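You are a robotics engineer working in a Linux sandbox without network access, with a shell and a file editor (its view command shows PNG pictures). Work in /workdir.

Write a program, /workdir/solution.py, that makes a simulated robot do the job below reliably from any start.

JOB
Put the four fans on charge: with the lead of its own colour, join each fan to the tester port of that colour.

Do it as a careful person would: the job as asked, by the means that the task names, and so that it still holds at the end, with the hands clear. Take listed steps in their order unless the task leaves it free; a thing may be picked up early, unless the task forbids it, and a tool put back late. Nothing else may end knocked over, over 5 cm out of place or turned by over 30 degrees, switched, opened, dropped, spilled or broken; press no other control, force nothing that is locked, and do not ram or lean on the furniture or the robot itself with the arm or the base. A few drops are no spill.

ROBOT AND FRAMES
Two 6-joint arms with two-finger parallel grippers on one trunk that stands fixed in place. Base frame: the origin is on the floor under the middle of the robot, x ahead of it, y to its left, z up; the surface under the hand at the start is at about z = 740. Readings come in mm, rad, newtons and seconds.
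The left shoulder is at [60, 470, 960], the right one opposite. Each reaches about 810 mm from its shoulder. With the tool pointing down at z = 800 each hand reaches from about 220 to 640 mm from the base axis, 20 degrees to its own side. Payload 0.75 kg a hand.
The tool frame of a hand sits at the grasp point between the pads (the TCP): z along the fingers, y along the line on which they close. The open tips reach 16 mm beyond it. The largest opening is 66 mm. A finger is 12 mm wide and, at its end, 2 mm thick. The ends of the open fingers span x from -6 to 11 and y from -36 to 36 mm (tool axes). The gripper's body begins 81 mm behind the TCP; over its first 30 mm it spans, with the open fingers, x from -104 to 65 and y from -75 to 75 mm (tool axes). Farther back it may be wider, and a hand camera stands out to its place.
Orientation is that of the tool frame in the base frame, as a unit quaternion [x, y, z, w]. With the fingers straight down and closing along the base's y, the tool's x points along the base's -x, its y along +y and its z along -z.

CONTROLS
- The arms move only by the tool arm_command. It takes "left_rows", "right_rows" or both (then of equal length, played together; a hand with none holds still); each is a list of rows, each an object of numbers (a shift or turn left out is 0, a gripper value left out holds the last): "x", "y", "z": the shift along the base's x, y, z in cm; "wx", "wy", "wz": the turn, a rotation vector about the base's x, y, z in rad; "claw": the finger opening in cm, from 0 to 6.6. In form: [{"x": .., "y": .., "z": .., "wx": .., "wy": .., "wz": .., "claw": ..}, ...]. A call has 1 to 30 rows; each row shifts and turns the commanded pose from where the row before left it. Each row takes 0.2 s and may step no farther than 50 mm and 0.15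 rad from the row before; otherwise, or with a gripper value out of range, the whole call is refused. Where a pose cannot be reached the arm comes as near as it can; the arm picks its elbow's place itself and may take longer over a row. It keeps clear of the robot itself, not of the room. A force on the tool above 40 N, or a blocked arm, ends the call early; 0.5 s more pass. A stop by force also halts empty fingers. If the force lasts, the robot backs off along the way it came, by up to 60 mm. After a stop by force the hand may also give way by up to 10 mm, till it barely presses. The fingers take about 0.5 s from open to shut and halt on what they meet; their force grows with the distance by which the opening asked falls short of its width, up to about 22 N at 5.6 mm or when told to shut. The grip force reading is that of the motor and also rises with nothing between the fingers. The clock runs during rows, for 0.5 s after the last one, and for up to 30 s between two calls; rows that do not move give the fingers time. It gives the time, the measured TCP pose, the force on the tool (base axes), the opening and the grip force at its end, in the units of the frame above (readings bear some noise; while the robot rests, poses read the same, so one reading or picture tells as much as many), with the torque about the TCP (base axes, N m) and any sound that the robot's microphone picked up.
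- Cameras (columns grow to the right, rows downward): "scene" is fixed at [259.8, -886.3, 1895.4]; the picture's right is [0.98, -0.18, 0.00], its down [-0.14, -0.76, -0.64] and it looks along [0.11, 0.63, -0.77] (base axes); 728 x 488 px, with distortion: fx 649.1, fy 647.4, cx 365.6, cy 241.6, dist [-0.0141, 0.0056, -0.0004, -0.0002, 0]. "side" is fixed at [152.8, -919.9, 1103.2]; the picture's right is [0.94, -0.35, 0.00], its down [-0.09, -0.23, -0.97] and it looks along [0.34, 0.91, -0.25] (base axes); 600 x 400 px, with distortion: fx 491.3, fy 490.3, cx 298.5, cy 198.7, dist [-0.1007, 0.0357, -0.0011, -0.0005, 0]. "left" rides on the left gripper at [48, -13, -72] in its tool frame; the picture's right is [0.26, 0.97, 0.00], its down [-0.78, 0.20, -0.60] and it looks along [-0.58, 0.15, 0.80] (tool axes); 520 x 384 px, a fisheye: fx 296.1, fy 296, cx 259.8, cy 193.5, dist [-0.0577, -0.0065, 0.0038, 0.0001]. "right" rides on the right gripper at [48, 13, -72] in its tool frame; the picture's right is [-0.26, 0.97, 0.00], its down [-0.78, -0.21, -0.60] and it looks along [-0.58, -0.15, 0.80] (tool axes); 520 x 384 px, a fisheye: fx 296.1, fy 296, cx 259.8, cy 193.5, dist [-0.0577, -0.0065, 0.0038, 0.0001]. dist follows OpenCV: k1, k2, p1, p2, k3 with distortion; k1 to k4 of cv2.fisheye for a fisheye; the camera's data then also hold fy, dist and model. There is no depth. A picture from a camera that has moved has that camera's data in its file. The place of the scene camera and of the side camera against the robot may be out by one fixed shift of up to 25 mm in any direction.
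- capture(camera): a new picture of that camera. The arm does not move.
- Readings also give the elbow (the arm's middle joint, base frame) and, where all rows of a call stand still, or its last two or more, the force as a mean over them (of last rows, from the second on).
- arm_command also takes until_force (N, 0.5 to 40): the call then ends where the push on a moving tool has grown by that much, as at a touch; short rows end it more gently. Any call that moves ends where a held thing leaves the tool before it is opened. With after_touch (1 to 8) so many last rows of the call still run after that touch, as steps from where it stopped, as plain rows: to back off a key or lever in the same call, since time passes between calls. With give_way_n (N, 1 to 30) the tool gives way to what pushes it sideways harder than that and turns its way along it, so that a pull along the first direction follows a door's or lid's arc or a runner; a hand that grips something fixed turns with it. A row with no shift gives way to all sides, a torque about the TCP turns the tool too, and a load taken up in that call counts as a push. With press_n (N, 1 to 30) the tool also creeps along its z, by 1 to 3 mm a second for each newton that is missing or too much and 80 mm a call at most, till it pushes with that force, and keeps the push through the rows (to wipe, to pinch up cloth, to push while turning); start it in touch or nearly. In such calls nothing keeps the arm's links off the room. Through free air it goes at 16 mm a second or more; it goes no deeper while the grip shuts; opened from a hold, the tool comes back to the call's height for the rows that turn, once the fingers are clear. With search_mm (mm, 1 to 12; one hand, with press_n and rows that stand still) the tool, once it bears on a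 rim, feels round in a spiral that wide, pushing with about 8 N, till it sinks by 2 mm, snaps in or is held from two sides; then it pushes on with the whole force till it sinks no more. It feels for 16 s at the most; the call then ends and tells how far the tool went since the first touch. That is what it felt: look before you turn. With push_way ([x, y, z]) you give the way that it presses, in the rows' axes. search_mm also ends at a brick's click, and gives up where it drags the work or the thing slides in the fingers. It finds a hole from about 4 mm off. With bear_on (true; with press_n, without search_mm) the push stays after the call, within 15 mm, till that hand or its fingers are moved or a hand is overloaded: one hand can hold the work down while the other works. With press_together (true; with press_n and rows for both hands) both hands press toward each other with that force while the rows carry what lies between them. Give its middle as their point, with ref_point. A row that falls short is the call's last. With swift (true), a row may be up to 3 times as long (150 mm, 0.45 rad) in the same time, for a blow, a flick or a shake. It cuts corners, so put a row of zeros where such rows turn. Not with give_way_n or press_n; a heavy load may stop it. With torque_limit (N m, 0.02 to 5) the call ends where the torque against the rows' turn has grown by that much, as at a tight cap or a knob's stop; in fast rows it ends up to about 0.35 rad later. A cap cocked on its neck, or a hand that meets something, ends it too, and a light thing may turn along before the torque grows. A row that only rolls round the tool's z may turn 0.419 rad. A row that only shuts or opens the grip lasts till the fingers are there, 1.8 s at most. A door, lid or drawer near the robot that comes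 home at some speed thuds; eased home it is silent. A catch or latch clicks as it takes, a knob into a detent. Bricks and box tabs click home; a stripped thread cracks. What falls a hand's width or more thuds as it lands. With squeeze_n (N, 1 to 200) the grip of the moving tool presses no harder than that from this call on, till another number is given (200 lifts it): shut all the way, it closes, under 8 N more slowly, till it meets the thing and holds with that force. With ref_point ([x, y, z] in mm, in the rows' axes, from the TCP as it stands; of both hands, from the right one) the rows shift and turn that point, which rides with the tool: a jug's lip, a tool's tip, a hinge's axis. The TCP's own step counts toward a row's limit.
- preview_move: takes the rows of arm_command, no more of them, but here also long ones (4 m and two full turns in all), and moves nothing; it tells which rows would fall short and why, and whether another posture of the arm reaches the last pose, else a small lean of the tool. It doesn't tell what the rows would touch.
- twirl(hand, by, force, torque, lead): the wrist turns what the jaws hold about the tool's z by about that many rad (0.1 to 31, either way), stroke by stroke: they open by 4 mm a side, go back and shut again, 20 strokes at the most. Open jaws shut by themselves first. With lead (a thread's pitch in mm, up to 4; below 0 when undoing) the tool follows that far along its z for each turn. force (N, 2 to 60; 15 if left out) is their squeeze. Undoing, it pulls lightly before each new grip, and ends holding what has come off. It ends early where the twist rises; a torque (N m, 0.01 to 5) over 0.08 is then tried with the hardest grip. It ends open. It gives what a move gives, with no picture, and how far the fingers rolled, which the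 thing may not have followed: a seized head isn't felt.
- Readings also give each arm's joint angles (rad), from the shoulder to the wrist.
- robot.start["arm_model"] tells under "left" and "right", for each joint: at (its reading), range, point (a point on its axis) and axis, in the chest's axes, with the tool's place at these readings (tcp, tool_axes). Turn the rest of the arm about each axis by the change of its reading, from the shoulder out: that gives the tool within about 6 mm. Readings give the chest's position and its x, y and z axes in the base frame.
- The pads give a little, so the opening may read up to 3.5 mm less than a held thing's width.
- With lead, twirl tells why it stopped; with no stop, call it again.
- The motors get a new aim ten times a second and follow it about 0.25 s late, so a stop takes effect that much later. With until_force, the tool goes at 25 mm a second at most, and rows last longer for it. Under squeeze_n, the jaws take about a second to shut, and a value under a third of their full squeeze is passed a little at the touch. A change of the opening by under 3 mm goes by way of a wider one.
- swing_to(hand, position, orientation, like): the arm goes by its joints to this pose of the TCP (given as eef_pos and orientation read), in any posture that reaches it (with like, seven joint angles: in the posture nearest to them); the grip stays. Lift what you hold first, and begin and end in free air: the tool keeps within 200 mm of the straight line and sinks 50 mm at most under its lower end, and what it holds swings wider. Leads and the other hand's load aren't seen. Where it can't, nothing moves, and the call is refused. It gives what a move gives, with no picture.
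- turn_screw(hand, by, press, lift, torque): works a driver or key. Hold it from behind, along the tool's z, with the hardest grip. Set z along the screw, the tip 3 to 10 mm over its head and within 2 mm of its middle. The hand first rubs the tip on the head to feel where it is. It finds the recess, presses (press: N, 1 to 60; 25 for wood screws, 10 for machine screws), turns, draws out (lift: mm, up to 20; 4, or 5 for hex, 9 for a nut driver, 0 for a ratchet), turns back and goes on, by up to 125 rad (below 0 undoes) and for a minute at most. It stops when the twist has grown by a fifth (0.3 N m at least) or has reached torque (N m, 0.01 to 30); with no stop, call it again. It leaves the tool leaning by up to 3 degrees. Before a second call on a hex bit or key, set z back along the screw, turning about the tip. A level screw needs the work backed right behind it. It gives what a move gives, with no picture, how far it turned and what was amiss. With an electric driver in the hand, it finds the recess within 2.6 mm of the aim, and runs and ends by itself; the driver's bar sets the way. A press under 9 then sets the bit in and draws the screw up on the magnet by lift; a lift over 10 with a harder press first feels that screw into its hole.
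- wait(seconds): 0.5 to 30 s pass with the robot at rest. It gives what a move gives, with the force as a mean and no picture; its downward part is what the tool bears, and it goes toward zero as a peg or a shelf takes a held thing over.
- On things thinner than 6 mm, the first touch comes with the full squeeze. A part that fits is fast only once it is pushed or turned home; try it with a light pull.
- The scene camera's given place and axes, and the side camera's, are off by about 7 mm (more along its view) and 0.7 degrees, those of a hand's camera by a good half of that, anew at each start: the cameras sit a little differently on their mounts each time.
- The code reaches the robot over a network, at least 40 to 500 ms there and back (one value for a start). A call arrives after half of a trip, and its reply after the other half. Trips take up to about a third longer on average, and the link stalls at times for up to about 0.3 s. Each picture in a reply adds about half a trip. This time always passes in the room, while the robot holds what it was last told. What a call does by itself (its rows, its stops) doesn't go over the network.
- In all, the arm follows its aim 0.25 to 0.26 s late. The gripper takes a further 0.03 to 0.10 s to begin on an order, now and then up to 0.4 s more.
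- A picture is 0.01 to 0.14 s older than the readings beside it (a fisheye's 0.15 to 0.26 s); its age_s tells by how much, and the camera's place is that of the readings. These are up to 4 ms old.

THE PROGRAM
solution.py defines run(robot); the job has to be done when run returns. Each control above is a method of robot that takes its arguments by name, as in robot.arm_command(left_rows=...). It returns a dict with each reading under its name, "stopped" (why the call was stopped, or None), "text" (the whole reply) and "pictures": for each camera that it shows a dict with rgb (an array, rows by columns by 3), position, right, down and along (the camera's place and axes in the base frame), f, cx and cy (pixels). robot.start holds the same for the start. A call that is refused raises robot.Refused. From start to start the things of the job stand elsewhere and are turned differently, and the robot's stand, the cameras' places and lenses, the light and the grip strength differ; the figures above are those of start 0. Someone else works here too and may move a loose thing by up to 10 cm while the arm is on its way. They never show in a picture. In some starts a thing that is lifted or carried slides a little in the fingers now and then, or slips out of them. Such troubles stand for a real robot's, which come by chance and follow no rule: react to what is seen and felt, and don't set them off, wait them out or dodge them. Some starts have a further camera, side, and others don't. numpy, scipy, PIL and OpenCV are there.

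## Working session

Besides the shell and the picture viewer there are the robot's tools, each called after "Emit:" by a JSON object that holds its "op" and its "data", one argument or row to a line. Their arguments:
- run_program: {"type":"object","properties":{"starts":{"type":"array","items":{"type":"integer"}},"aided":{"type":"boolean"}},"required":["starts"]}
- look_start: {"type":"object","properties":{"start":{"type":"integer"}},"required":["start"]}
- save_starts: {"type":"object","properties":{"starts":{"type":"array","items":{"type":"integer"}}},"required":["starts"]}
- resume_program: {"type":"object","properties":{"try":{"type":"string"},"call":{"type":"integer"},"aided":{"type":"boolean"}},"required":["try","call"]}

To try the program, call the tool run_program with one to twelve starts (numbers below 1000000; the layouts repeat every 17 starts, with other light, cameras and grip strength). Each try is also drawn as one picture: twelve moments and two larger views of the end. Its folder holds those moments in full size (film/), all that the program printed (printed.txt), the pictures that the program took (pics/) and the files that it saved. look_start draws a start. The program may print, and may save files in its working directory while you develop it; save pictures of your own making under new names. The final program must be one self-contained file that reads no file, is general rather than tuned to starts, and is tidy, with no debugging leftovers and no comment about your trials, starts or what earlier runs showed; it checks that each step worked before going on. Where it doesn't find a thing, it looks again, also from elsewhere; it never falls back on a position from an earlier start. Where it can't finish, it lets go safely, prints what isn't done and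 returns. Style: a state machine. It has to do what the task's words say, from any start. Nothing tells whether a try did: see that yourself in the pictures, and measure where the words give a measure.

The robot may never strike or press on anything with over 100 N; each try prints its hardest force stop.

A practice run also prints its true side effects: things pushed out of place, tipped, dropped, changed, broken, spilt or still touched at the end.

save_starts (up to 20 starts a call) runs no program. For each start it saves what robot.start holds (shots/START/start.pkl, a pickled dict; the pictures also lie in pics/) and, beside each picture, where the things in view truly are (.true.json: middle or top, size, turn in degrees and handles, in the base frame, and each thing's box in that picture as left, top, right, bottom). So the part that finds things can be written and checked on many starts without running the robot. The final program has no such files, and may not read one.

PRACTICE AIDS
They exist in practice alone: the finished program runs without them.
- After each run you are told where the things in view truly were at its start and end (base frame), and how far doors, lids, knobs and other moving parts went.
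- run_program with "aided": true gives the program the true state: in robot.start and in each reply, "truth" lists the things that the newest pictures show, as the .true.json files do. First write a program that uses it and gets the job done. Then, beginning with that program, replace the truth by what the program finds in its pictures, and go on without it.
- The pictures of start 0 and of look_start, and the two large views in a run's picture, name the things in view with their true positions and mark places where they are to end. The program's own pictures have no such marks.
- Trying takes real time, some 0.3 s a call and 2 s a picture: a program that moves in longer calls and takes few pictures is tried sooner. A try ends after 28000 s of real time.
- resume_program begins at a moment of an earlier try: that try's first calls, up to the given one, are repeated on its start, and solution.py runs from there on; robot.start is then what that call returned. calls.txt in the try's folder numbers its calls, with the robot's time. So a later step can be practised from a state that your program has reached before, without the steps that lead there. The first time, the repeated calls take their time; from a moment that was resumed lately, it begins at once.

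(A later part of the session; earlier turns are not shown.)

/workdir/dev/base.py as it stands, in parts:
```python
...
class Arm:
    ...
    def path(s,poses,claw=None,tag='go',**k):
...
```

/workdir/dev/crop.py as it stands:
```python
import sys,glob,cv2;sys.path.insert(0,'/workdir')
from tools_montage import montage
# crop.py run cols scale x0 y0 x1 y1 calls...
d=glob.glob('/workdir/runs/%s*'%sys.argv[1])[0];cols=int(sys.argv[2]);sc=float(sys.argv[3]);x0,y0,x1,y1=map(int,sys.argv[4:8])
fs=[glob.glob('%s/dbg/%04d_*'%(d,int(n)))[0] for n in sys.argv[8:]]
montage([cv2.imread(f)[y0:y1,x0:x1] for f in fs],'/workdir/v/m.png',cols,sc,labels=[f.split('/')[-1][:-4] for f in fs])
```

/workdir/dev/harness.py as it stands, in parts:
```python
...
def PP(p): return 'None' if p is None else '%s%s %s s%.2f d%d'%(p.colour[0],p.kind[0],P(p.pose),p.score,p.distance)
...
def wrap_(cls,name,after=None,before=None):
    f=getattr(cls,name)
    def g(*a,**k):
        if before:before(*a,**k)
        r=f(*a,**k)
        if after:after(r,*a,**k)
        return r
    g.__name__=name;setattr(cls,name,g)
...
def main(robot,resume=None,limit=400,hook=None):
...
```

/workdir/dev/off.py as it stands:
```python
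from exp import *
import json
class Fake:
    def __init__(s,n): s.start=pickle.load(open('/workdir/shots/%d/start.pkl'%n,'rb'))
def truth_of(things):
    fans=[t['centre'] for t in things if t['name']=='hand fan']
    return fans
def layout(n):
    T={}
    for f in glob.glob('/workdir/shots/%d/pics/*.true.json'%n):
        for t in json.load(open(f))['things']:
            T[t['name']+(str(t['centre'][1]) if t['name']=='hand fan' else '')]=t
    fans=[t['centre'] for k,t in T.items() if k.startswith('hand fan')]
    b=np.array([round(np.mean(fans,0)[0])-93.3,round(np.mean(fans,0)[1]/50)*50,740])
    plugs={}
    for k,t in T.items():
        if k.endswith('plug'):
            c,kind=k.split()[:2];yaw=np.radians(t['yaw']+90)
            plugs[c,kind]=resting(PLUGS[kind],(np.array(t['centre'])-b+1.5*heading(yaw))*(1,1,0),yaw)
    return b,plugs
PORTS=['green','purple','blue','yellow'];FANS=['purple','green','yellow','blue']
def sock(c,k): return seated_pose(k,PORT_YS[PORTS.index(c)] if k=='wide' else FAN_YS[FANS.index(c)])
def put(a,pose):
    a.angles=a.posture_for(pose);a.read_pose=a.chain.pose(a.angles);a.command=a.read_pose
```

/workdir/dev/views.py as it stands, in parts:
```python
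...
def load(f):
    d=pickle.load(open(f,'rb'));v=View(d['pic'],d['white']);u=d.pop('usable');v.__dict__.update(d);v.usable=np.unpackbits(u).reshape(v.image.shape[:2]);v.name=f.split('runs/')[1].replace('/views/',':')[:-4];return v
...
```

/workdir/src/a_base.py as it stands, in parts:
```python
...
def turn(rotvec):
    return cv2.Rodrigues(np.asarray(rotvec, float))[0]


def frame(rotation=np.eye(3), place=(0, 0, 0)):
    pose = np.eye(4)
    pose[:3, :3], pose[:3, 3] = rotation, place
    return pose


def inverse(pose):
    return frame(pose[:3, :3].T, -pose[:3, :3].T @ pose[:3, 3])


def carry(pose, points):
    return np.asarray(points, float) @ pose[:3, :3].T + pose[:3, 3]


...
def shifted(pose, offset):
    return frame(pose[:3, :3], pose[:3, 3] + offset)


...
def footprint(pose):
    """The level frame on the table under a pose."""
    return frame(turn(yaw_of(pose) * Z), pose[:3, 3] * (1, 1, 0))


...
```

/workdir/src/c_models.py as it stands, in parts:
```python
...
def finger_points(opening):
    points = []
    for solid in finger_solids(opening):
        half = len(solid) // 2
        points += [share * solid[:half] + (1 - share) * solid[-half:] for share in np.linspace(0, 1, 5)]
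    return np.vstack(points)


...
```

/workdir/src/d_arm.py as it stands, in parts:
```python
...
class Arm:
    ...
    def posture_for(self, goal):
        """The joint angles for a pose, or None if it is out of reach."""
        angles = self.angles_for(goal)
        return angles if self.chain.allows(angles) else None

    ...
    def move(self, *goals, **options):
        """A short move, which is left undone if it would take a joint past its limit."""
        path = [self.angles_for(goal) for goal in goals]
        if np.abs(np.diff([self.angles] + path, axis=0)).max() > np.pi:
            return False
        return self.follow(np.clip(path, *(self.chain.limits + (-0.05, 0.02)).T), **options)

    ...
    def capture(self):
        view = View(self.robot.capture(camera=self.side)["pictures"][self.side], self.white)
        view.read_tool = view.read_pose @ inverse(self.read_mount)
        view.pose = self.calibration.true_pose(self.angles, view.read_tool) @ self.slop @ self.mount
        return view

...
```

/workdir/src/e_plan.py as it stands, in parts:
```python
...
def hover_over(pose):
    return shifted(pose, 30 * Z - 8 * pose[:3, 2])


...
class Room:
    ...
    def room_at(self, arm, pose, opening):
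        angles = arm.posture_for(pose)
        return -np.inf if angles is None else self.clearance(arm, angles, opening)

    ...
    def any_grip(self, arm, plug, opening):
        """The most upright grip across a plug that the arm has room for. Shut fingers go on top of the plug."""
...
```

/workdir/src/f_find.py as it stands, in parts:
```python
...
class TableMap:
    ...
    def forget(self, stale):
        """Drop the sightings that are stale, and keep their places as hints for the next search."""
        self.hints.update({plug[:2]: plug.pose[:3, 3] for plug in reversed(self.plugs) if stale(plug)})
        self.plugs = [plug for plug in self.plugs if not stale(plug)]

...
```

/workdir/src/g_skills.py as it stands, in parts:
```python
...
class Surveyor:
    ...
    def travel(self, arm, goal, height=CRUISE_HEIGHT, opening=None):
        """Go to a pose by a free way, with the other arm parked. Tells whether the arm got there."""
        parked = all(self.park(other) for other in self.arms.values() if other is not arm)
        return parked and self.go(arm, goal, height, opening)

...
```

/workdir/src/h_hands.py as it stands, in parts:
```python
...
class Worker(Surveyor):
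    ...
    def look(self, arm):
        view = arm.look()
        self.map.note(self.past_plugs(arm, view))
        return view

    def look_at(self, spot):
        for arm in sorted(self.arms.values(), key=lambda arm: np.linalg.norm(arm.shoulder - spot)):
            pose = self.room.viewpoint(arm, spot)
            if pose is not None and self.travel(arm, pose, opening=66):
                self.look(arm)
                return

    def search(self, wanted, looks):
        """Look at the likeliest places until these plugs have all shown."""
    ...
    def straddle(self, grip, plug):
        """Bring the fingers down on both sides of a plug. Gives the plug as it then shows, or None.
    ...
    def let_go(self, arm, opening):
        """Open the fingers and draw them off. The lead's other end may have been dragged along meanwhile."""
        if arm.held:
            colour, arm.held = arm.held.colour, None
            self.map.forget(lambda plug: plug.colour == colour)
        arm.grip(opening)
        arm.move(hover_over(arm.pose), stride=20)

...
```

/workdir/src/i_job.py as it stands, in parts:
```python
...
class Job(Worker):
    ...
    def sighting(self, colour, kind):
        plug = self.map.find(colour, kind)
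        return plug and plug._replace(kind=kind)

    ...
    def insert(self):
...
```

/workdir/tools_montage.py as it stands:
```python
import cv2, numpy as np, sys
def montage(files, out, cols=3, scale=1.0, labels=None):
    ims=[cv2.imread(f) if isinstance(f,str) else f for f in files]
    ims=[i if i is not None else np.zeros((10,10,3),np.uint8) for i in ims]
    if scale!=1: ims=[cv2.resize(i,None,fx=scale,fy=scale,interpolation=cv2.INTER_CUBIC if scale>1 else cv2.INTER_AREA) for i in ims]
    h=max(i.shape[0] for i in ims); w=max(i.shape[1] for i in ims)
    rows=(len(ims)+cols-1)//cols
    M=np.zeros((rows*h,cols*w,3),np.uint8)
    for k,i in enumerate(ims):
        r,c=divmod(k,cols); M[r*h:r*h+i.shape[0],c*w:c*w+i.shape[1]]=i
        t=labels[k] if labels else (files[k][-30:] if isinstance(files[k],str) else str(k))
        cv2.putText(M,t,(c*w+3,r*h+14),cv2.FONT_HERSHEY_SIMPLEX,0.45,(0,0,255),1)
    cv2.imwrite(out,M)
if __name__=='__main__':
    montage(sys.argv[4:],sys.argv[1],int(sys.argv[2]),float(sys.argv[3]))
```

Emit:
{"op": "resume_program", "data": {
  "try": "028_start51",
  "call": 382
}}

```text
start 51: the program ran to its end; ended at 940 s after 105 calls; force stops 0; side effects: none; picture: runs/031_start51/film.png
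truly, at the start (base frame, mm): purple lead middle [317.0, 387.0, 742.0]; purple wide plug middle [434.0, 418.0, 744.0], turned -86.0 degrees; purple narrow plug middle [436.0, 370.0, 744.0], turned -86.0 degrees; green lead middle [428.0, 239.0, 742.0]; green wide plug middle [514.0, 325.0, 744.0], turned -56.0 degrees; green narrow plug middle [540.0, 285.0, 744.0], turned -56.0 degrees; yellow lead middle [291.0, -244.0, 742.0]; yellow wide plug middle [370.0, -151.0, 744.0], turned -52.0 degrees; yellow narrow plug middle [399.0, -190.0, 744.0], turned -52.0 degrees; blue lead middle [512.0, -359.0, 742.0]; blue wide plug middle [629.0, -393.0, 744.0], turned -118.0 degrees; blue narrow plug middle [606.0, -435.0, 744.0], turned -118.0 degrees; hand fan middle [555.0, -159.0, 898.0], turned -90.0 degrees; hand fan middle [555.0, 159.0, 898.0], turned -90.0 degrees; hand fan middle [555.0, -53.0, 898.0], turned -90.0 degrees; hand fan middle [555.0, 53.0, 898.0], turned -90.0 degrees
truly, at the end (base frame, mm): purple lead middle [404.0, 134.0, 792.0]; purple wide plug middle [447.0, 42.0, 771.0], turned -91.0 degrees; purple narrow plug middle [510.0, 157.0, 871.0], turned -83.0 degrees; green lead middle [378.0, 296.0, 748.0]; green wide plug middle [446.0, 127.0, 771.0], turned -96.0 degrees; green narrow plug middle [405.0, 496.0, 748.0], turned -163.0 degrees; yellow lead middle [395.0, -70.0, 785.0]; yellow wide plug middle [447.0, -125.0, 771.0], turned -91.0 degrees; yellow narrow plug middle [511.0, -53.0, 871.0], turned -91.0 degrees; blue lead middle [386.0, -136.0, 789.0]; blue wide plug middle [448.0, -42.0, 771.0], turned -90.0 degrees; blue narrow plug middle [511.0, -159.0, 872.0], turned -91.0 degrees; hand fan middle [555.0, -159.0, 898.0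], turned -90.0 degrees; hand fan middle [555.0, 159.0, 898.0], turned -90.0 degrees
seated 7 t=940 sb=7.0
```

```bash
cd /workdir && grep -E "RESULT|TREAT|!call|go |lost|Error" runs/031_start51/out.txt | cut -c1-160; ls runs/031_start51/*.png | xargs -n1 basename | tr '\n' ' '; python3 dev/crop.py 031_start51 5 0.3 0 0 1040 768 $(grep -oE "look [0-9]+" runs/031_start51/out.txt | cut -d' ' -f2 | head -16)
```

```text
RESULT width 7.5 gn [-56.2 475.1   6.5] ypr[99.7  1.6 91.9] s0.67 d244
TREAT side (40, 1.2, -0.9, -60, 490)
  go left False goal [-61. 462.  40.] miss [-17.  -3.  -6.] q [ 0.11  0.34  2.09 -0.29  0.75  2.08]
RESULT width 7.4 gn [-50.9 470.9   6.4] ypr[106.6   3.7  91.4] s0.74 d241
TREAT side (220, 1.2, -0.9, -60, 490)
  go left False goal [-61. 461.  39.] miss [ -18.   90. -188.] q [ 0.38  0.02  1.83 -0.24  1.27  1.67]
   !call 416 stopped None heard thud 
RESULT width 7.2 gn [ -1.2 431.6   6.4] ypr[125.9   2.   91.1] s0.51 d259
TREAT side (220, 1.2, 0.9, -60, 490)
RESULT width 7.3 gn [-61.4 486.4   3.2] ypr[97.2  0.1 -0.9] s0.97 d248
TREAT side (40, 1.2, -0.9, -60, 505)
  go left False goal [-61. 475.  41.] miss [-13.  -0.  -4.] q [ 0.08  0.33  2.12 -0.31  0.73  2.03]
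RESULT width 7.5 gn [-56.6 477.1   4.2] ypr[113.    0.   -0.1] s0.96 d243
TREAT side (40, 1.2, 0.9, -60, 505)
RESULT width 7.1 gn [-59.9 500.    3.1] ypr[106.6   0.1  -1.1] s0.97 d248
film.png hang1_scene.png hang1_side.png hang2_scene.png hang2_side.png rest0_scene.png rest0_side.png rest1_scene.png rest1_side.png rest2_scene.png rest2_side.png rest3_scene.png rest3_side.png rest4_scene.png rest4_side.png rest5_scene.png rest5_side.png 
```

View /workdir/v/m.png

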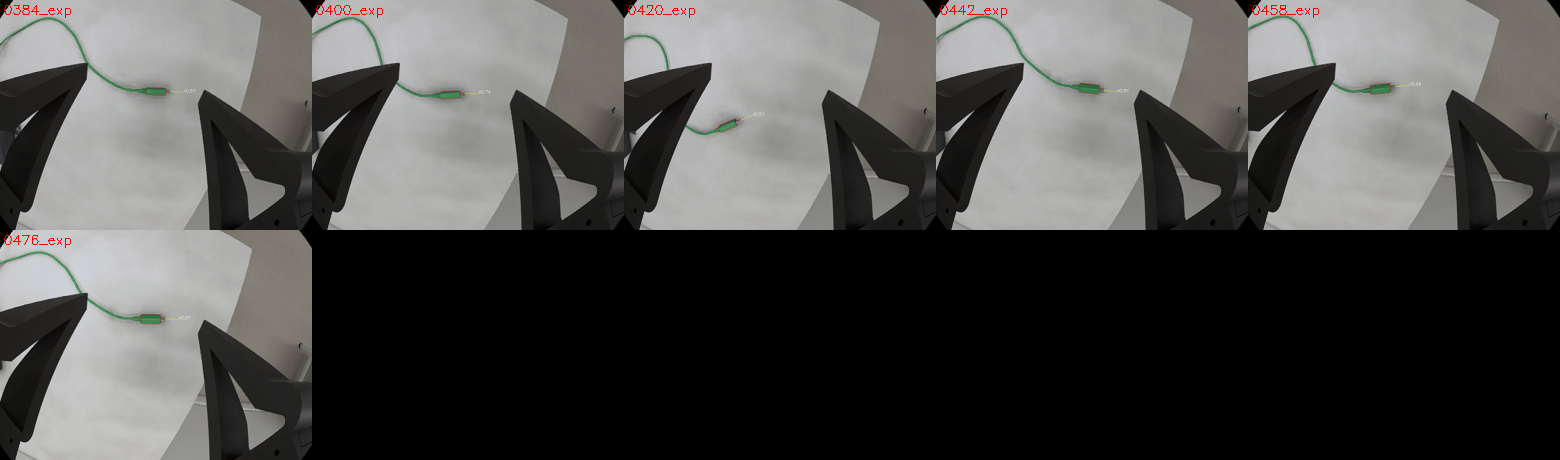

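```bash
cd /workdir && ls runs/031_start51/dbg | tr '\n' ' '; python3 - <<'E'
import cv2,glob,sys
sys.path.insert(0,'.')
from tools_montage import montage
d='runs/031_start51/'
ims=[cv2.resize(cv2.imread(d+f)[y0:y0+150,x0:x0+200],(600,450),interpolation=cv2.INTER_CUBIC) for f,x0,y0 in (('hang2_scene.png',330,60),('hang2_side.png',150,130))]
fs=sorted(glob.glob('runs/028_start51/dbg/*survey*'))[:2]
ims+=[cv2.resize(cv2.imread(f),(600,450)) for f in fs]
montage(ims,'v/m.png',2,1)
E
```

```text
0384_exp.jpg 0392_exp.jpg 0395_exp.jpg 0400_exp.jpg 0408_exp.jpg 0412_exp.jpg 0415_exp.jpg 0420_exp.jpg 0428_exp.jpg 0432_exp.jpg 0437_exp.jpg 0442_exp.jpg 0450_exp.jpg 0453_exp.jpg 0458_exp.jpg 0466_exp.jpg 0471_exp.jpg 0476_exp.jpg 0484_exp.jpg 
```

View /workdir/v/m.png

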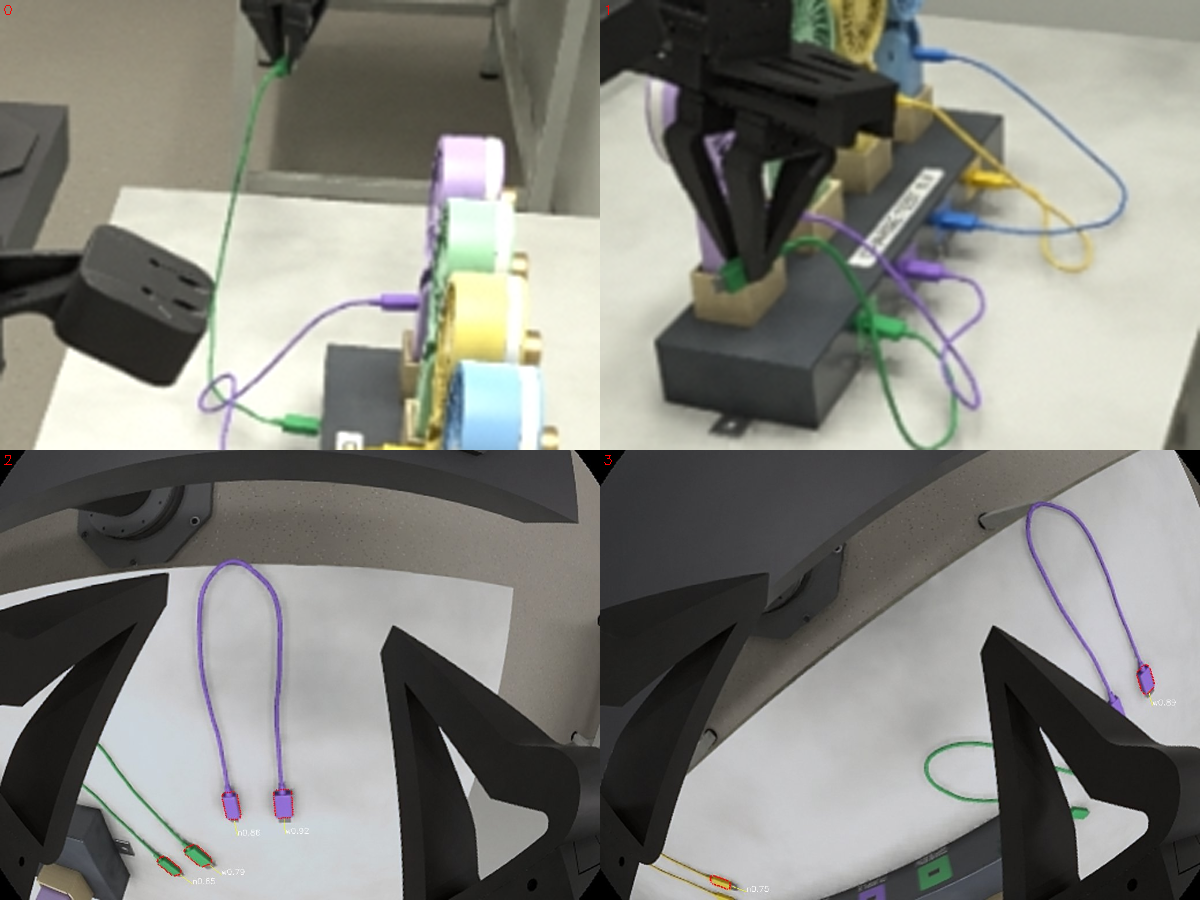

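```bash
cd /workdir && cat > dev/x_topple.py <<'E'
from harness import *
import harness
def make(treat):
    def hook(job,state):
        arm=job.arms['left'];key=('green','narrow');spot=job.plug.pose[:3,3]
        for i in range(99):
            STATE[0]='exp'
            job.map.forget(lambda p:p.colour=='green');job.look_at(spot*(1,1,0));plug=job.sighting(*key)
            if not plug: job.search([key],8);plug=job.sighting(*key)
            if not plug: print('lost');break
            grip=job.room.any_grip(arm,plug,33)
            job.travel(arm,hover_over(grip.pose),opening=33);job.look(arm);plug=job.sighting(*key) or plug
            grip=job.room.any_grip(arm,plug,33)
            p2=job.straddle(grip,plug) or plug
            arm.grip(0,rest=3);w=arm.opening;print('RESULT width',w,PP(plug))
            if w<5: arm.grip(33);arm.move(hover_over(arm.pose));continue
            arm.held=plug._replace(pose=inverse(arm.pose)@shifted(footprint(p2.pose),5*Z))
            kind='flat' if 11<w<13 else 'side' if w<8.5 else 'diag'
            t=treat(kind)
            if t is None: job.let_go(arm,30);break
            H,yaw,tilt,D,wait=t
            print('TREAT',kind,t)
            hand=inverse(footprint(p2.pose))@arm.pose
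            if kind=='flat':hand=frame(turn(np.arcsin(p2.pose[2,0])*Y))@hand
            arm.move(hover_over(arm.pose),stride=15)
            spot=np.array([-60.,410,0]);F=frame(turn(yaw*Z),spot)
            job.travel(arm,shifted(F@hand,(0,-D,H)),H)
            if wait:arm.robot.wait(seconds=wait)
            for lift in range(-10,90,2):
                pose=F@frame(turn(tilt*X),lift*Z)@hand
                if job.room.room_at(arm,pose,30)>5 and carry(pose,finger_points(30))[:,2].min()>0:break
            print('LIFT',lift)
            arm.move(shifted(F@hand,(0,-D/2,25)),stride=20)
            arm.move(shifted(pose,(0,-D/4,8)),shifted(pose,4*Z),pose,stride=15);arm.look()
            arm.held=None;arm.grip(30);arm.move(shifted(arm.pose,-25*arm.pose[:3,2]),stride=10);arm.move(hover_over(arm.pose))
        return None
    return hook
E
cat > solution.py <<'E'
import sys;sys.path.insert(0,'/workdir/dev')
import harness,x_topple
T={'side':[(50,0.2,0.9,80,0)]*7,
   'flat':[(170,0.3,0,100,10),(170,1.5,0,100,10),(170,1.5,0,20,10),(170,0.3,0,20,10),(170,0.0,0,100,10),(170,1.5,0,100,10),(170,1.5,0,0,10)],
   'diag':[(50,0.2,0.5,80,0)]*3}
def run(robot): harness.main(robot,resume=((28,51),382),hook=x_topple.make(lambda k:T[k].pop(0) if T[k] else None))
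E
```

```text
(no output)
```

Emit:
{"op": "resume_program", "data": {
  "try": "028_start51",
  "call": 382
}}

```text
start 51: the program ran to its end; ended at 997 s after 138 calls; force stops 0; side effects: none; picture: runs/032_start51/film.png
truly, at the start (base frame, mm): purple lead middle [317.0, 387.0, 742.0]; purple wide plug middle [434.0, 418.0, 744.0], turned -86.0 degrees; purple narrow plug middle [436.0, 370.0, 744.0], turned -86.0 degrees; green lead middle [428.0, 239.0, 742.0]; green wide plug middle [514.0, 325.0, 744.0], turned -56.0 degrees; green narrow plug middle [540.0, 285.0, 744.0], turned -56.0 degrees; yellow lead middle [291.0, -244.0, 742.0]; yellow wide plug middle [370.0, -151.0, 744.0], turned -52.0 degrees; yellow narrow plug middle [399.0, -190.0, 744.0], turned -52.0 degrees; blue lead middle [512.0, -359.0, 742.0]; blue wide plug middle [629.0, -393.0, 744.0], turned -118.0 degrees; blue narrow plug middle [606.0, -435.0, 744.0], turned -118.0 degrees; hand fan middle [555.0, -159.0, 898.0], turned -90.0 degrees; hand fan middle [555.0, 159.0, 898.0], turned -90.0 degrees; hand fan middle [555.0, -53.0, 898.0], turned -90.0 degrees; hand fan middle [555.0, 53.0, 898.0], turned -90.0 degrees
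truly, at the end (base frame, mm): purple lead middle [406.0, 135.0, 791.0]; purple wide plug middle [447.0, 42.0, 771.0], turned -91.0 degrees; purple narrow plug middle [510.0, 157.0, 871.0], turned -83.0 degrees; green lead middle [335.0, 249.0, 749.0]; green wide plug middle [446.0, 126.0, 771.0], turned -93.0 degrees; green narrow plug middle [408.0, 409.0, 747.0], turned 141.0 degrees; yellow lead middle [395.0, -70.0, 785.0]; yellow wide plug middle [447.0, -125.0, 771.0], turned -91.0 degrees; yellow narrow plug middle [511.0, -53.0, 871.0], turned -91.0 degrees; blue lead middle [386.0, -136.0, 789.0]; blue wide plug middle [448.0, -42.0, 771.0], turned -90.0 degrees; blue narrow plug middle [511.0, -159.0, 872.0], turned -91.0 degrees; hand fan middle [555.0, 159.0, 898.0], turned -90.0 degrees; hand fan middle [555.0, -159.0, 898.0], turned -90.0 degrees; hand fan middle [555.0, 53.0, 898.0], turned -90.0 degrees
seated 7 t=997 sb=7.0
```

```bash
cd /workdir && grep -E "RESULT|TREAT|LIFT|!call|go |lost|Error" runs/032_start51/out.txt | cut -c1-160; python3 dev/crop.py 032_start51 5 0.3 0 0 1040 768 $(grep -A1 look_at runs/032_start51/out.txt | grep -oE "look [0-9]+" | cut -d' ' -f2 | head -15)
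```

```text
RESULT width 7.7 gn [-55.7 472.8   8.4] ypr[100.    5.   91.4] s0.80 d123
TREAT side (50, 0.2, 0.9, 80, 0)
LIFT 16
RESULT width 7.6 gn [-59.2 416.    8.7] ypr[ 60.7   4.5 -78.1] s0.80 d123
TREAT side (50, 0.2, 0.9, 80, 0)
LIFT 14
RESULT width 7.6 gn [-56.6 413.9   8.1] ypr[ 51.7   2.7 -70.5] s0.80 d124
TREAT side (50, 0.2, 0.9, 80, 0)
LIFT 14
RESULT width 7.3 gn [-59.4 411.5   8.3] ypr[ 49.6   3.1 -68.9] s0.80 d124
TREAT side (50, 0.2, 0.9, 80, 0)
LIFT 14
RESULT width 7.6 gn [-59.1 411.9   8.1] ypr[ 49.5   3.1 -70.8] s0.80 d123
TREAT side (50, 0.2, 0.9, 80, 0)
LIFT 14
RESULT width 7.4 gn [-58.6 411.9   7.9] ypr[ 48.2   2.8 -69.2] s0.77 d123
TREAT side (50, 0.2, 0.9, 80, 0)
LIFT 12
RESULT width 7.5 gn [-57.4 412.3   8.3] ypr[ 47.1   2.7 -68.6] s0.80 d123
TREAT side (50, 0.2, 0.9, 80, 0)
LIFT 14
RESULT width 7.3 gn [-55.4 410.4   8.3] ypr[ 46.3   4.  -68.7] s0.80 d122
```

View /workdir/v/m.png

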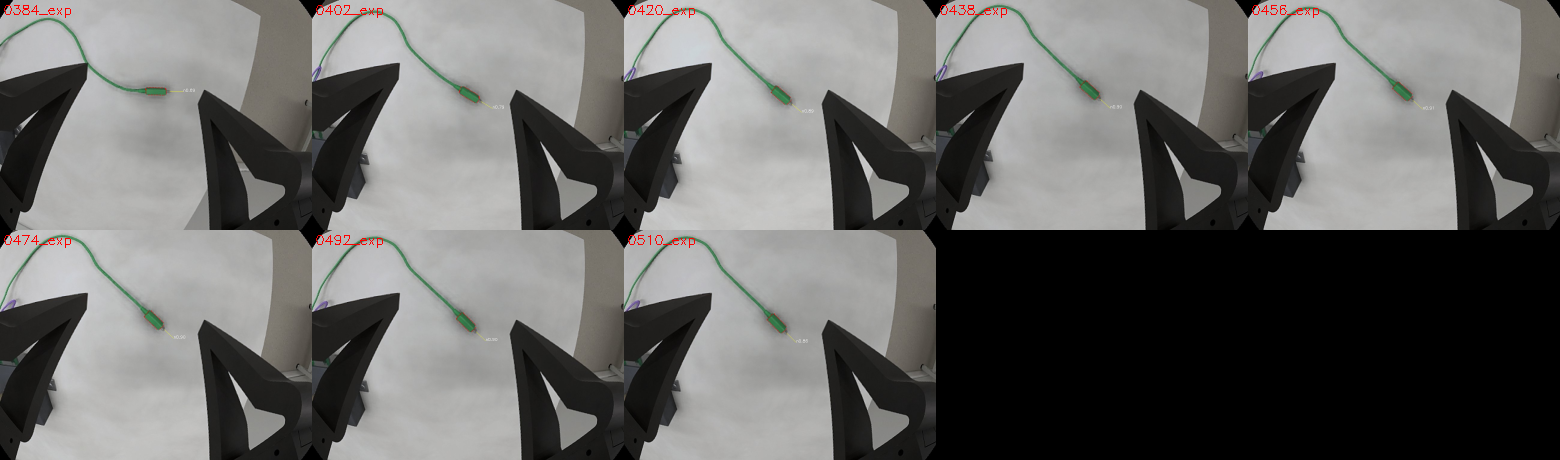

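```bash
cd /workdir && python3 - <<'E'
s=open('dev/x_topple.py').read()
a=s.index("            H,yaw,tilt,D,wait=t");b=s.index("            arm.held=None;arm.grip(30)")
s=s[:a]+'''            over,tilt,yaw=t
            print('TREAT',kind,t)
            hand=inverse(footprint(p2.pose))@arm.pose
            arm.move(hover_over(arm.pose),stride=15)
            spot=np.array([-60.,400,0]);F=frame(turn(yaw*Z),spot)
            def rolled(a):
                for lift in range(0,190,2):
                    pose=F@frame(turn(a*X),lift*Z)@hand
                    if job.room.room_at(arm,pose,30)>(5 if abs(a)<1 else 15) and carry(pose,finger_points(30))[:,2].min()>0:return pose
            job.travel(arm,shifted(F@hand,30*Z),30)
            way=[rolled(a) for a in np.linspace(tilt,over,6)]
            print('LIFT',[None if p is None else round(carry(p,TIP)[2]) for p in way],[arm.posture_for(p)[3:] for p in way[::5] if p is not None])
            way=[p for p in way if p is not None]
            arm.move(shifted(way[0],10*Z),*way[1:],stride=20);arm.look();arm.move(*way[::-1][1:],stride=15);arm.look()
'''+s[b:]
open('dev/x_topple.py','w').write(s)
E
cat > solution.py <<'E'
import sys;sys.path.insert(0,'/workdir/dev')
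import harness,x_topple
T=[(-1.9,-0.9,0.3),(-1.9,-0.9,0.3),(-1.9,-0.9,0.3),(-1.9,-0.9,0.3),(-2.2,-0.9,0.3),(-2.2,-0.9,0.3),(-1.6,-0.9,0.3),(-1.6,-0.9,0.3)]
def run(robot): harness.main(robot,resume=((28,51),382),hook=x_topple.make(lambda k:T.pop(0) if T else None))
E
```

```text
(no output)
```

Emit:
{"op": "resume_program", "data": {
  "try": "028_start51",
  "call": 382
}}

```text
start 51: the program ran to its end; ended at 1104 s after 172 calls; force stops 0; side effects: none; picture: runs/033_start51/film.png
truly, at the start (base frame, mm): purple lead middle [317.0, 387.0, 742.0]; purple wide plug middle [434.0, 418.0, 744.0], turned -86.0 degrees; purple narrow plug middle [436.0, 370.0, 744.0], turned -86.0 degrees; green lead middle [428.0, 239.0, 742.0]; green wide plug middle [514.0, 325.0, 744.0], turned -56.0 degrees; green narrow plug middle [540.0, 285.0, 744.0], turned -56.0 degrees; yellow lead middle [291.0, -244.0, 742.0]; yellow wide plug middle [370.0, -151.0, 744.0], turned -52.0 degrees; yellow narrow plug middle [399.0, -190.0, 744.0], turned -52.0 degrees; blue lead middle [512.0, -359.0, 742.0]; blue wide plug middle [629.0, -393.0, 744.0], turned -118.0 degrees; blue narrow plug middle [606.0, -435.0, 744.0], turned -118.0 degrees; hand fan middle [555.0, -159.0, 898.0], turned -90.0 degrees; hand fan middle [555.0, 159.0, 898.0], turned -90.0 degrees; hand fan middle [555.0, -53.0, 898.0], turned -90.0 degrees; hand fan middle [555.0, 53.0, 898.0], turned -90.0 degrees
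truly, at the end (base frame, mm): purple lead middle [406.0, 134.0, 791.0]; purple wide plug middle [447.0, 42.0, 771.0], turned -91.0 degrees; purple narrow plug middle [510.0, 157.0, 871.0], turned -83.0 degrees; green lead middle [331.0, 245.0, 752.0]; green wide plug middle [446.0, 125.0, 771.0], turned -92.0 degrees; green narrow plug middle [393.0, 406.0, 750.0], turned 179.0 degrees; yellow lead middle [395.0, -70.0, 785.0]; yellow wide plug middle [447.0, -125.0, 771.0], turned -91.0 degrees; yellow narrow plug middle [511.0, -53.0, 871.0], turned -91.0 degrees; blue lead middle [386.0, -136.0, 789.0]; blue wide plug middle [448.0, -42.0, 771.0], turned -90.0 degrees; blue narrow plug middle [511.0, -159.0, 872.0], turned -91.0 degrees; hand fan middle [555.0, 159.0, 898.0], turned -90.0 degrees; hand fan middle [555.0, -159.0, 898.0], turned -90.0 degrees; hand fan middle [555.0, 53.0, 898.0], turned -90.0 degrees
seated 7 t=1104 sb=7.0
```

```bash
cd /workdir && grep -E "RESULT|TREAT|LIFT|!call|go |lost|Error" runs/033_start51/out.txt | cut -c1-160; python3 dev/crop.py 033_start51 5 0.3 0 0 1040 768 $(grep -A1 look_at runs/033_start51/out.txt | grep -oE "look [0-9]+" | cut -d' ' -f2 | head -15)
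```

```text
RESULT width 7.4 gn [-55.7 472.7   8.2] ypr[99.9  3.8 92.1] s0.80 d123
TREAT side (-1.9, -0.9, 0.3)
LIFT [13, 44, 66, 86, 110, 132] [array([ 1.65,  0.88, -1.47]), array([ 1.61,  1.89, -1.49])]
RESULT width 7.7 gn [-49.2 398.    2.1] ypr[78.7 -0.2  0.7] s0.82 d131
TREAT side (-1.9, -0.9, 0.3)
LIFT [15, 43, 65, 85, 109, 131] [array([ 1.66,  0.88, -1.46]), array([ 1.61,  1.89, -1.49])]
RESULT width 14.0 gn [-54.1 388.7   7.4] ypr[ 81.    8.1 -32.6] s0.80 d123
TREAT diag (-1.9, -0.9, 0.3)
LIFT [14, 44, 66, 86, 108, 130] [array([ 1.66,  0.88, -1.46]), array([ 1.62,  1.89, -1.48])]
RESULT width 14.0 gn [-54.2 395.7   8.2] ypr[ 56.6  12.4 -22.4] s0.77 d124
TREAT diag (-1.9, -0.9, 0.3)
LIFT [14, 40, 65, 85, 107, 129] [array([ 1.64,  0.86, -1.43]), array([ 1.61,  1.87, -1.47])]
RESULT width 13.5 gn [-61.4 403.4   7.6] ypr[ 47.3  15.  -21.3] s0.74 d125
TREAT diag (-2.2, -0.9, 0.3)
LIFT [15, 52, 78, 106, 136, None] [array([ 1.66,  0.88, -1.46])]
RESULT width 13.6 gn [-62.6 399.8   7.8] ypr[ 43.   16.5 -23.6] s0.77 d125
TREAT diag (-2.2, -0.9, 0.3)
LIFT [15, 51, 78, 108, 136, None] [array([ 1.66,  0.88, -1.45])]
RESULT width 13.9 gn [-63.2 400.6   8.8] ypr[ 38.6  18.1 -28.5] s0.74 d123
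TREAT diag (-1.6, -0.9, 0.3)
LIFT [14, 36, 53, 67, 83, 97] [array([ 1.68,  0.88, -1.45]), array([ 1.58,  1.59, -1.47])]
RESULT width 14.3 gn [-65.1 401.8   9.3] ypr[ 40.3  17.3 -33.9] s0.77 d124
TREAT diag (-1.6, -0.9, 0.3)
LIFT [13, 35, 52, 68, 82, 96] [array([ 1.67,  0.88, -1.46]), array([ 1.58,  1.59, -1.48])]
RESULT width 7.4 gn [-67.6 408.3   8.7] ypr[ 30.3  15.5 -52.5] s0.80 d124
```

View /workdir/v/m.png

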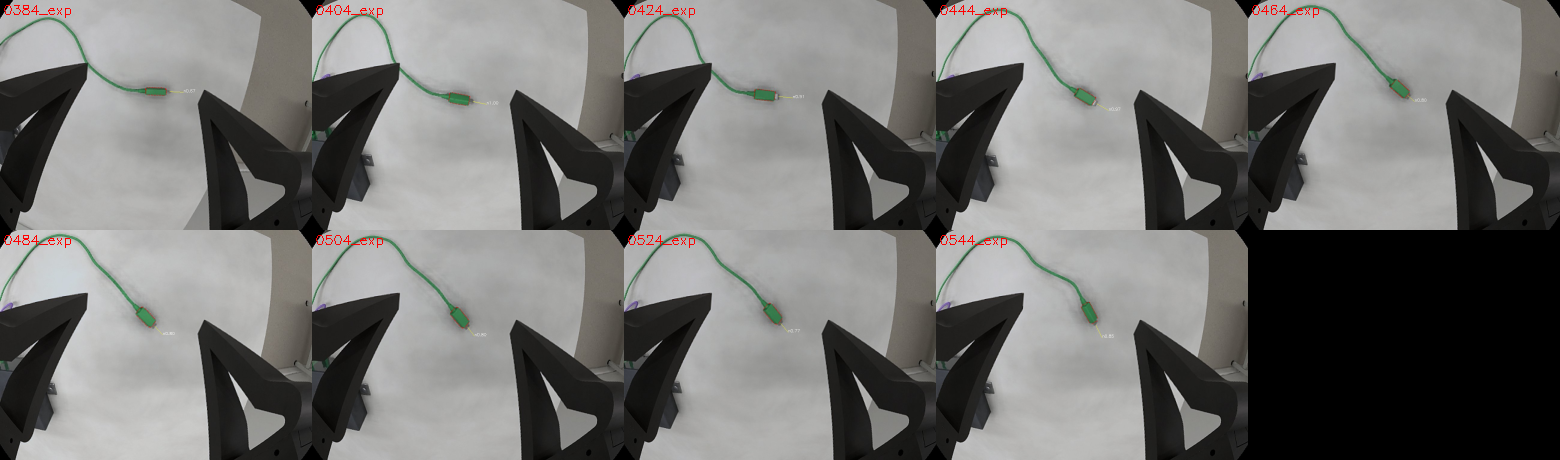

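```bash
cd /workdir && grep -n -A26 "pick call 252" runs/028_start54/out.txt | cut -c1-150; ls runs/028_start54/dbg | grep inspect; python3 dev/crop.py 028_start54 2 0.7 0 0 1040 768 267 270 $(ls runs/028_start54/dbg | grep inspect | cut -c2-4)
```

```text
198:== pick call 252 t=464 ('yellow', 'narrow') sb 0.5 yn [ -73.3 -253.4    3.2] ypr[-36.6  -0.3  -0.1] s1.00 d118 deliver right c0.5
199-  straddle yn [ -73.5 -253.4    3.6] ypr[-36.5  -0.3   0.2] s1.00 d94 tip [ -76.1  -254.07    0.57] rel [-1.68 -2.08  0.57] F [-0.6 -1.2 -1.1]
200-  grasp True w 12.0 [1.3 0.  4.3] ypr[ 0.   0.1 -0.2]
201-== deliver call 265 t=479 ('yellow', 'narrow') sb 0.5 
202-== insert call 266 t=485 ('yellow', 'narrow') sb 0.5 
203-  track 267 True 147 151 [-0.51 -0.08 -0.16]
204-  held 267 True [ 1.7 -0.1  3.6] ypr[ 0.6 -2.1 -0.3] s0.83 w 12.0
205-  track 270 True 106 110 [-0.38  0.36  0.61]
206-  held 270 True [1.7 0.1 3.4] ypr[ 0.5 -2.4 -0.2] s0.75 w 12.0
207-  fan [-0.15 -0.02 -0.03] 13 13
208-    creep [-5.5  0.  -0.2] F [-6.5 -8.   0.1] w 12.0
209-    creep [-1.6 -0.7  0.3] F [-6.4 -7.9 -0.2] w 12.0
210-    creep [1.9 2.  0.8] F [-7.5 -8.8  1.1] w 12.0
211-    push [2.6 2.3 0.4] F [-5.   3.6 10.4] w 12.0
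212-    push [4.  2.1 1.1] F [-11.5  -4.6   1.9] w 12.0
213-    push [5.2 2.1 0.9] F [-16.3  -7.5   0.5] w 12.0
214-    push [5.6 1.7 0.8] F [-13.5   2.    1.7] w 12.0
215-   !call 278 stopped None heard snap 
216-    push [9.4 1.5 0.9] F [-17.9  -0.2   0.7] w 12.0
217-  push_home True held ('yellow', 'narrow')
218-== choose call 282 t=510 ('yellow', 'narrow') sb 0.5 
219-== find call 282 t=510 ('purple', 'narrow') sb 0.0 
220-== approach call 282 t=510 ('purple', 'narrow') sb 0.0 pn [-21.2 331.4   3.7] ypr[48.9 -0.   0. ] s0.98 d295
221-  look 285 eye [-74. 262.  86.] gn -89,311,108 s0.59 | pn -19,332,48 s1.00
222-== pick call 285 t=520 ('purple', 'narrow') sb 0.0 pn [-20.  332.    3.5] ypr[48.1  0.1  0.2] s1.00 d120 deliver left c0.4
223-  straddle pn [-20.  331.9   3.9] ypr[48.  -0.3  0.3] s0.79 d93 tip [-19.52 330.09   1.57] rel [-1.04 -1.54  1.57] F [-1.1 -1.2  2.6]
224-  grasp True w 12.0 [ 1.2 -0.   4.2] ypr[0.  0.2 0.5]
0450_inspect.jpg
0453_inspect.jpg
```

View /workdir/v/m.png

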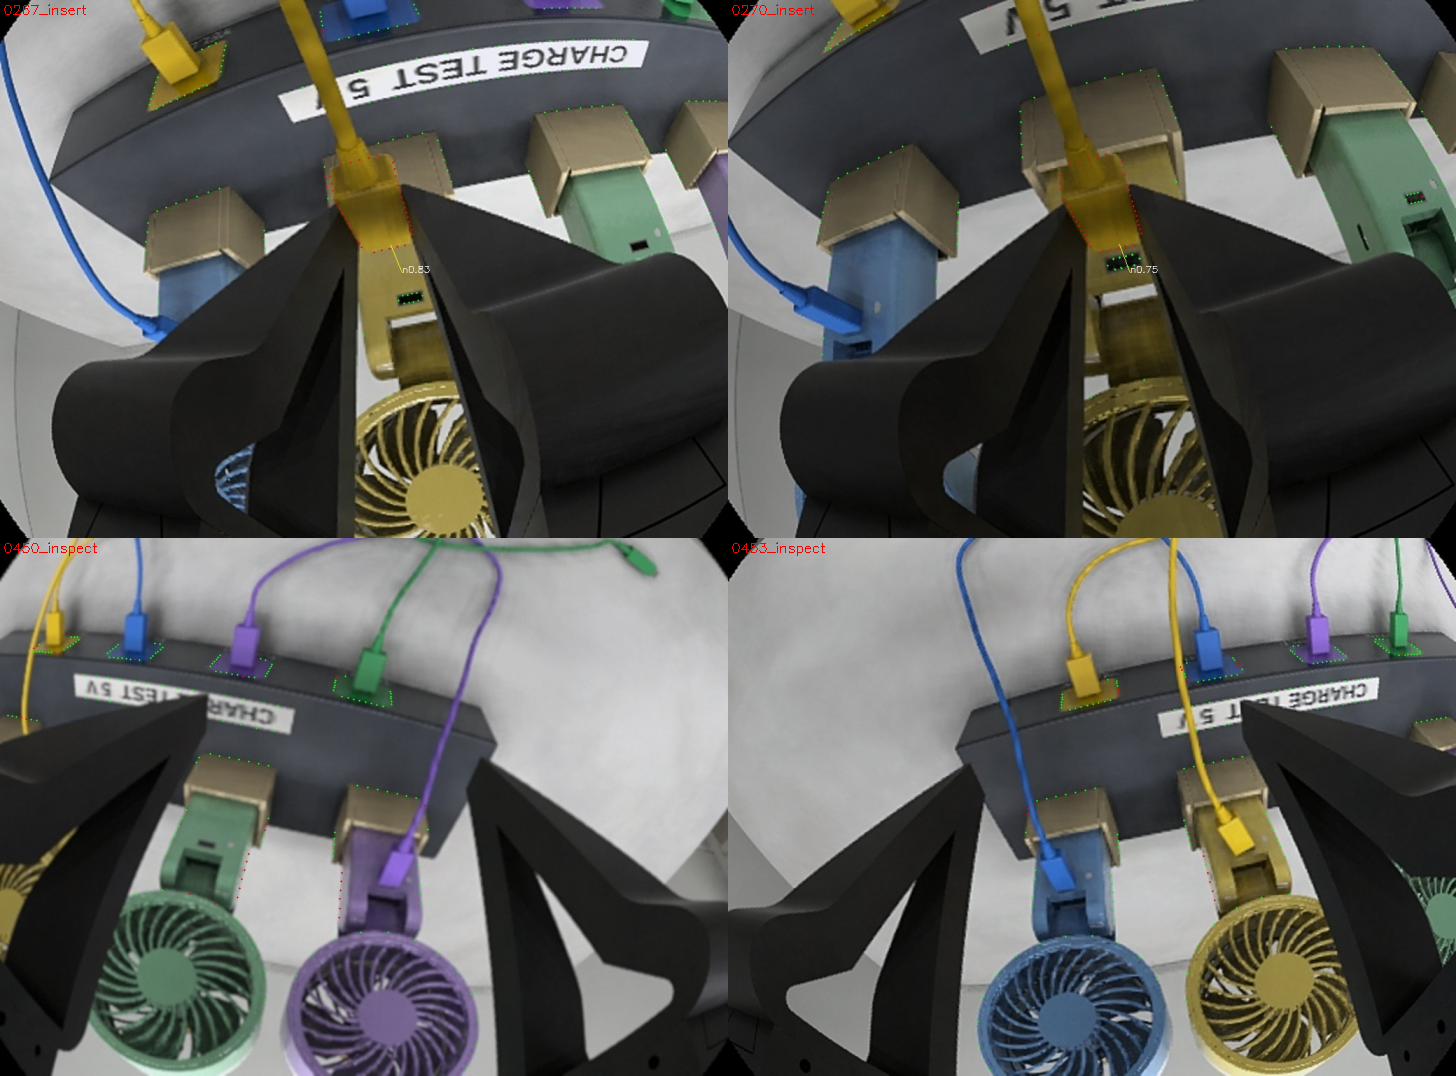

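```bash
cd /workdir && cat > dev/x_fan.py <<'E'
from harness import *
import harness
def watch(robot,colour):
    def after(r,arm,*a,**k):
        t=robot.capture(camera='scene').get('truth')
        t=t['things'] if isinstance(t,dict) else t
        fans=sorted([(round(x['centre'][1]),round(x['centre'][0]),x['yaw']) for x in t if x['name']=='hand fan'])
        print('T',arm.robot.n,arm.tip.round(1),'F',arm.force,'w',arm.opening,fans[:2],[(x['centre'],x['yaw']) for x in t if x['name']==colour+' narrow plug'])
    wrap_(Arm,'play',after)
E
cat > solution.py <<'E'
import sys;sys.path.insert(0,'/workdir/dev')
import harness,x_fan
def run(robot):
    x_fan.watch(robot,'yellow');harness.main(robot,resume=((28,54),266),limit=4)
E
```

```text
(no output)
```

Emit:
{"op": "resume_program", "data": {
  "try": "028_start54",
  "call": 266,
  "aided": true
}}

```text
start 54: the program ran to its end; ended at 524 s after 35 calls; force stops 0; side effects: none; picture: runs/034_start54/film.png
truly, at the start (base frame, mm): purple lead middle [402.0, 535.0, 742.0]; purple wide plug middle [516.0, 491.0, 744.0], turned -122.0 degrees; purple narrow plug middle [489.0, 451.0, 744.0], turned -122.0 degrees; green lead middle [565.0, 321.0, 743.0]; green wide plug middle [631.0, 259.0, 744.0], turned -114.0 degrees; green narrow plug middle [611.0, 216.0, 744.0], turned -114.0 degrees; yellow lead middle [382.0, -181.0, 742.0]; yellow wide plug middle [502.0, -198.0, 744.0], turned -103.0 degrees; yellow narrow plug middle [493.0, -212.0, 744.0], turned -102.0 degrees; blue lead middle [454.0, -292.0, 742.0]; blue wide plug middle [564.0, -344.0, 744.0], turned -125.0 degrees; blue narrow plug middle [535.0, -381.0, 744.0], turned -128.0 degrees; hand fan middle [555.0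, 209.0, 898.0], turned -90.0 degrees; hand fan middle [555.0, -109.0, 898.0], turned -90.0 degrees; hand fan middle [555.0, -3.0, 898.0], turned -90.0 degrees; hand fan middle [555.0, 103.0, 898.0], turned -90.0 degrees
truly, at the end (base frame, mm): purple lead middle [356.0, 228.0, 755.0]; purple wide plug middle [447.0, 92.0, 771.0], turned -89.0 degrees; purple narrow plug middle [439.0, 380.0, 744.0], turned 138.0 degrees; green lead middle [323.0, 229.0, 757.0]; green wide plug middle [446.0, 175.0, 771.0], turned 90.0 degrees; green narrow plug middle [372.0, 360.0, 744.0], turned 19.0 degrees; yellow lead middle [385.0, -7.0, 805.0]; yellow wide plug middle [447.0, -75.0, 771.0], turned -90.0 degrees; yellow narrow plug middle [511.0, -6.0, 871.0], turned -80.0 degrees; blue lead middle [385.0, -79.0, 787.0]; blue wide plug middle [447.0, 8.0, 771.0], turned -90.0 degrees; blue narrow plug middle [512.0, -109.0, 871.0], turned -90.0 degrees; hand fan middle [555.0, 209.0, 898.0], turned -90.0 degrees; hand fan middle [555.0, 103.0, 898.0], turned -90.0 degrees; hand fan middle [555.0, -3.0, 898.0], turned -90.0 degrees; hand fan middle [555.0, -109.0, 898.0], turned -90.0 degrees
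seated 6 t=523 sb=3.0
```

```bash
cd /workdir && grep -E "^T|!call|==|Error" runs/034_start54/out.txt | cut -c1-190
```

```text
== insert call 266 t=485 ('yellow', 'narrow') sb 0.5 
T 268 [ 22.3 -53.  128.8] F [-5.1 -7.7 -0.9] w 11.6 [(-109, 555, -90.0), (-3, 555, -90.0)] [([483.0, -3.0, 873.0], -91.0)]
T 269 [ 32.9 -52.3 127.1] F [-5.4 -8.8 -1.6] w 11.6 [(-109, 555, -90.0), (-3, 555, -90.0)] [([494.0, -2.0, 872.0], -91.0)]
T 271 [ 39.  -53.  126.4] F [-4.9 -7.9 -0.5] w 11.6 [(-109, 555, -90.0), (-3, 555, -90.0)] [([500.0, -4.0, 871.0], -91.0)]
T 272 [ 43.3 -53.8 127.1] F [-6.9 -8.1 -0.6] w 11.6 [(-109, 555, -90.0), (-3, 555, -90.0)] [([504.0, -4.0, 872.0], -91.0)]
T 273 [ 46.7 -51.6 127.9] F [-7.1 -9.7  0.3] w 11.6 [(-109, 555, -90.0), (-3, 557, -90.0)] [([507.0, -2.0, 872.0], -91.0)]
T 274 [ 47.7 -51.4 128. ] F [-7.6 -2.4  1.6] w 11.6 [(-109, 555, -90.0), (-3, 558, -90.0)] [([508.0, -2.0, 873.0], -91.0)]
T 275 [ 49.3 -51.5 127.5] F [-5.2  5.7  9.7] w 11.6 [(-109, 555, -90.0), (-3, 558, -90.0)] [([510.0, -2.0, 872.0], -91.0)]
T 276 [ 49.8 -51.3 127.9] F [-15.5  -7.1  -0.1] w 11.6 [(-109, 555, -90.0), (-3, 558, -90.0)] [([510.0, -2.0, 873.0], -90.0)]
T 277 [ 50.5 -51.5 128.1] F [-14.3   0.5   1.9] w 11.6 [(-109, 555, -90.0), (-3, 558, -90.0)] [([510.0, -3.0, 873.0], -90.0)]
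   !call 278 stopped None heard snap 
T 278 [ 53.8 -51.9 127.6] F [-17.8  -2.2  -0.5] w 11.6 [(-109, 555, -90.0), (-3, 558, -90.0)] [([514.0, -4.0, 873.0], -90.0)]
T 279 [ 53.6 -52.5 130.2] F [-5.2 -7.1 -3.6] w 11.6 [(-109, 555, -90.0), (-3, 558, -90.0)] [([514.0, -4.0, 875.0], -90.0)]
T 280 [ 53.9 -52.  132.3] F [2.5 4.1 1.2] w 28.0 [(-109, 555, -90.0), (-3, 555, -90.0)] [([512.0, -3.0, 871.0], -90.0)]
T 281 [ 36.7 -64.1 128.3] F [-3.8 -3.5 -0.6] w 28.4 [(-109, 555, -90.0), (-5, 554, -89.0)] [([510.0, -7.0, 871.0], -84.0)]
T 282 [  7.3 -64.3 161.4] F [ 3.6  4.6 -0.5] w 28.0 [(-109, 555, -90.0), (-3, 555, -90.0)] [([511.0, -6.0, 871.0], -80.0)]
== choose call 282 t=513 ('yellow', 'narrow') sb 0.5 
== find call 282 t=513 ('purple', 'narrow') sb 0.0 
== approach call 282 t=513 ('purple', 'narrow') sb 0.0 pn [-21.2 331.4   3.7] ypr[48.9 -0.   0. ] s0.98 d295
T 283 [-168.4 -472.6  294.2] F [4.3 2.4 1.9] w 66.2 [(-109, 555, -90.0), (103, 555, -90.0)] [([511.0, -6.0, 871.0], -80.0)]
T 284 [-28.4 326.1  35.2] F [ 0.7 -1.   1.4] w 0.1 [(-109, 555, -90.0), (-3, 555, -90.0)] [([511.0, -6.0, 871.0], -80.0)]
```

```bash
cd /workdir && head -4 runs/034_start54/follow.txt; python3 - <<'E'
import sys;sys.path.insert(0,'dev')
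from off import *
job,name=pickle.load(open('runs/034_start54/ck/0282.pkl','rb'))
a=job.arms['right'];print(a.chain.limits.T, a.shoulder)
E
```

```text
-1 0.92806 1.07015 0.45964 -0.46229 1.31627 0.96336 0.93315 1.10945 0.38491 -0.45023 1.46826 0.90267 0.93518 1.10234 0.36952 -0.45061 1.47151 0.89659 0.93814 1.08356 0.42687 -0.4515 1.43705 0.913 20 0
-1 0.93814 1.08356 0.42687 -0.4515 1.43705 0.913 0.97948 0.92155 0.60927 -0.46119 1.43453 0.95961 0.97952 0.88713 0.59287 -0.46614 1.44389 0.95735 0.97823 0.94373 0.58767 -0.45986 1.44623 0.95204 40 0
-1 0.58984 -0.06353 1.74972 -0.22342 1.24318 0.60619 0.21393 -0.33322 1.96253 -0.05454 1.54882 0.18919 0.20856 -0.35702 1.95533 -0.05183 1.56503 0.18219 0.21576 -0.34443 1.95801 -0.05258 1.56016 0.19231 40 1
1 0.21071 -0.34363 1.96789 -0.00389 1.5374 0.21796 0.51792 0.42899 2.09227 -0.90342 0.72925 2.09851 0.52504 0.42945 2.10044 -0.90968 0.72511 2.10772 0.52262 0.42816 2.10197 -0.90734 0.72441 2.10578 40 1
[[-2.75 -1.8   0.43 -2.93  0.13 -2.95]
 [ 2.75  1.2   2.71  2.93  2.1   2.95]] [-405.82 -523.15  219.9 ]
```

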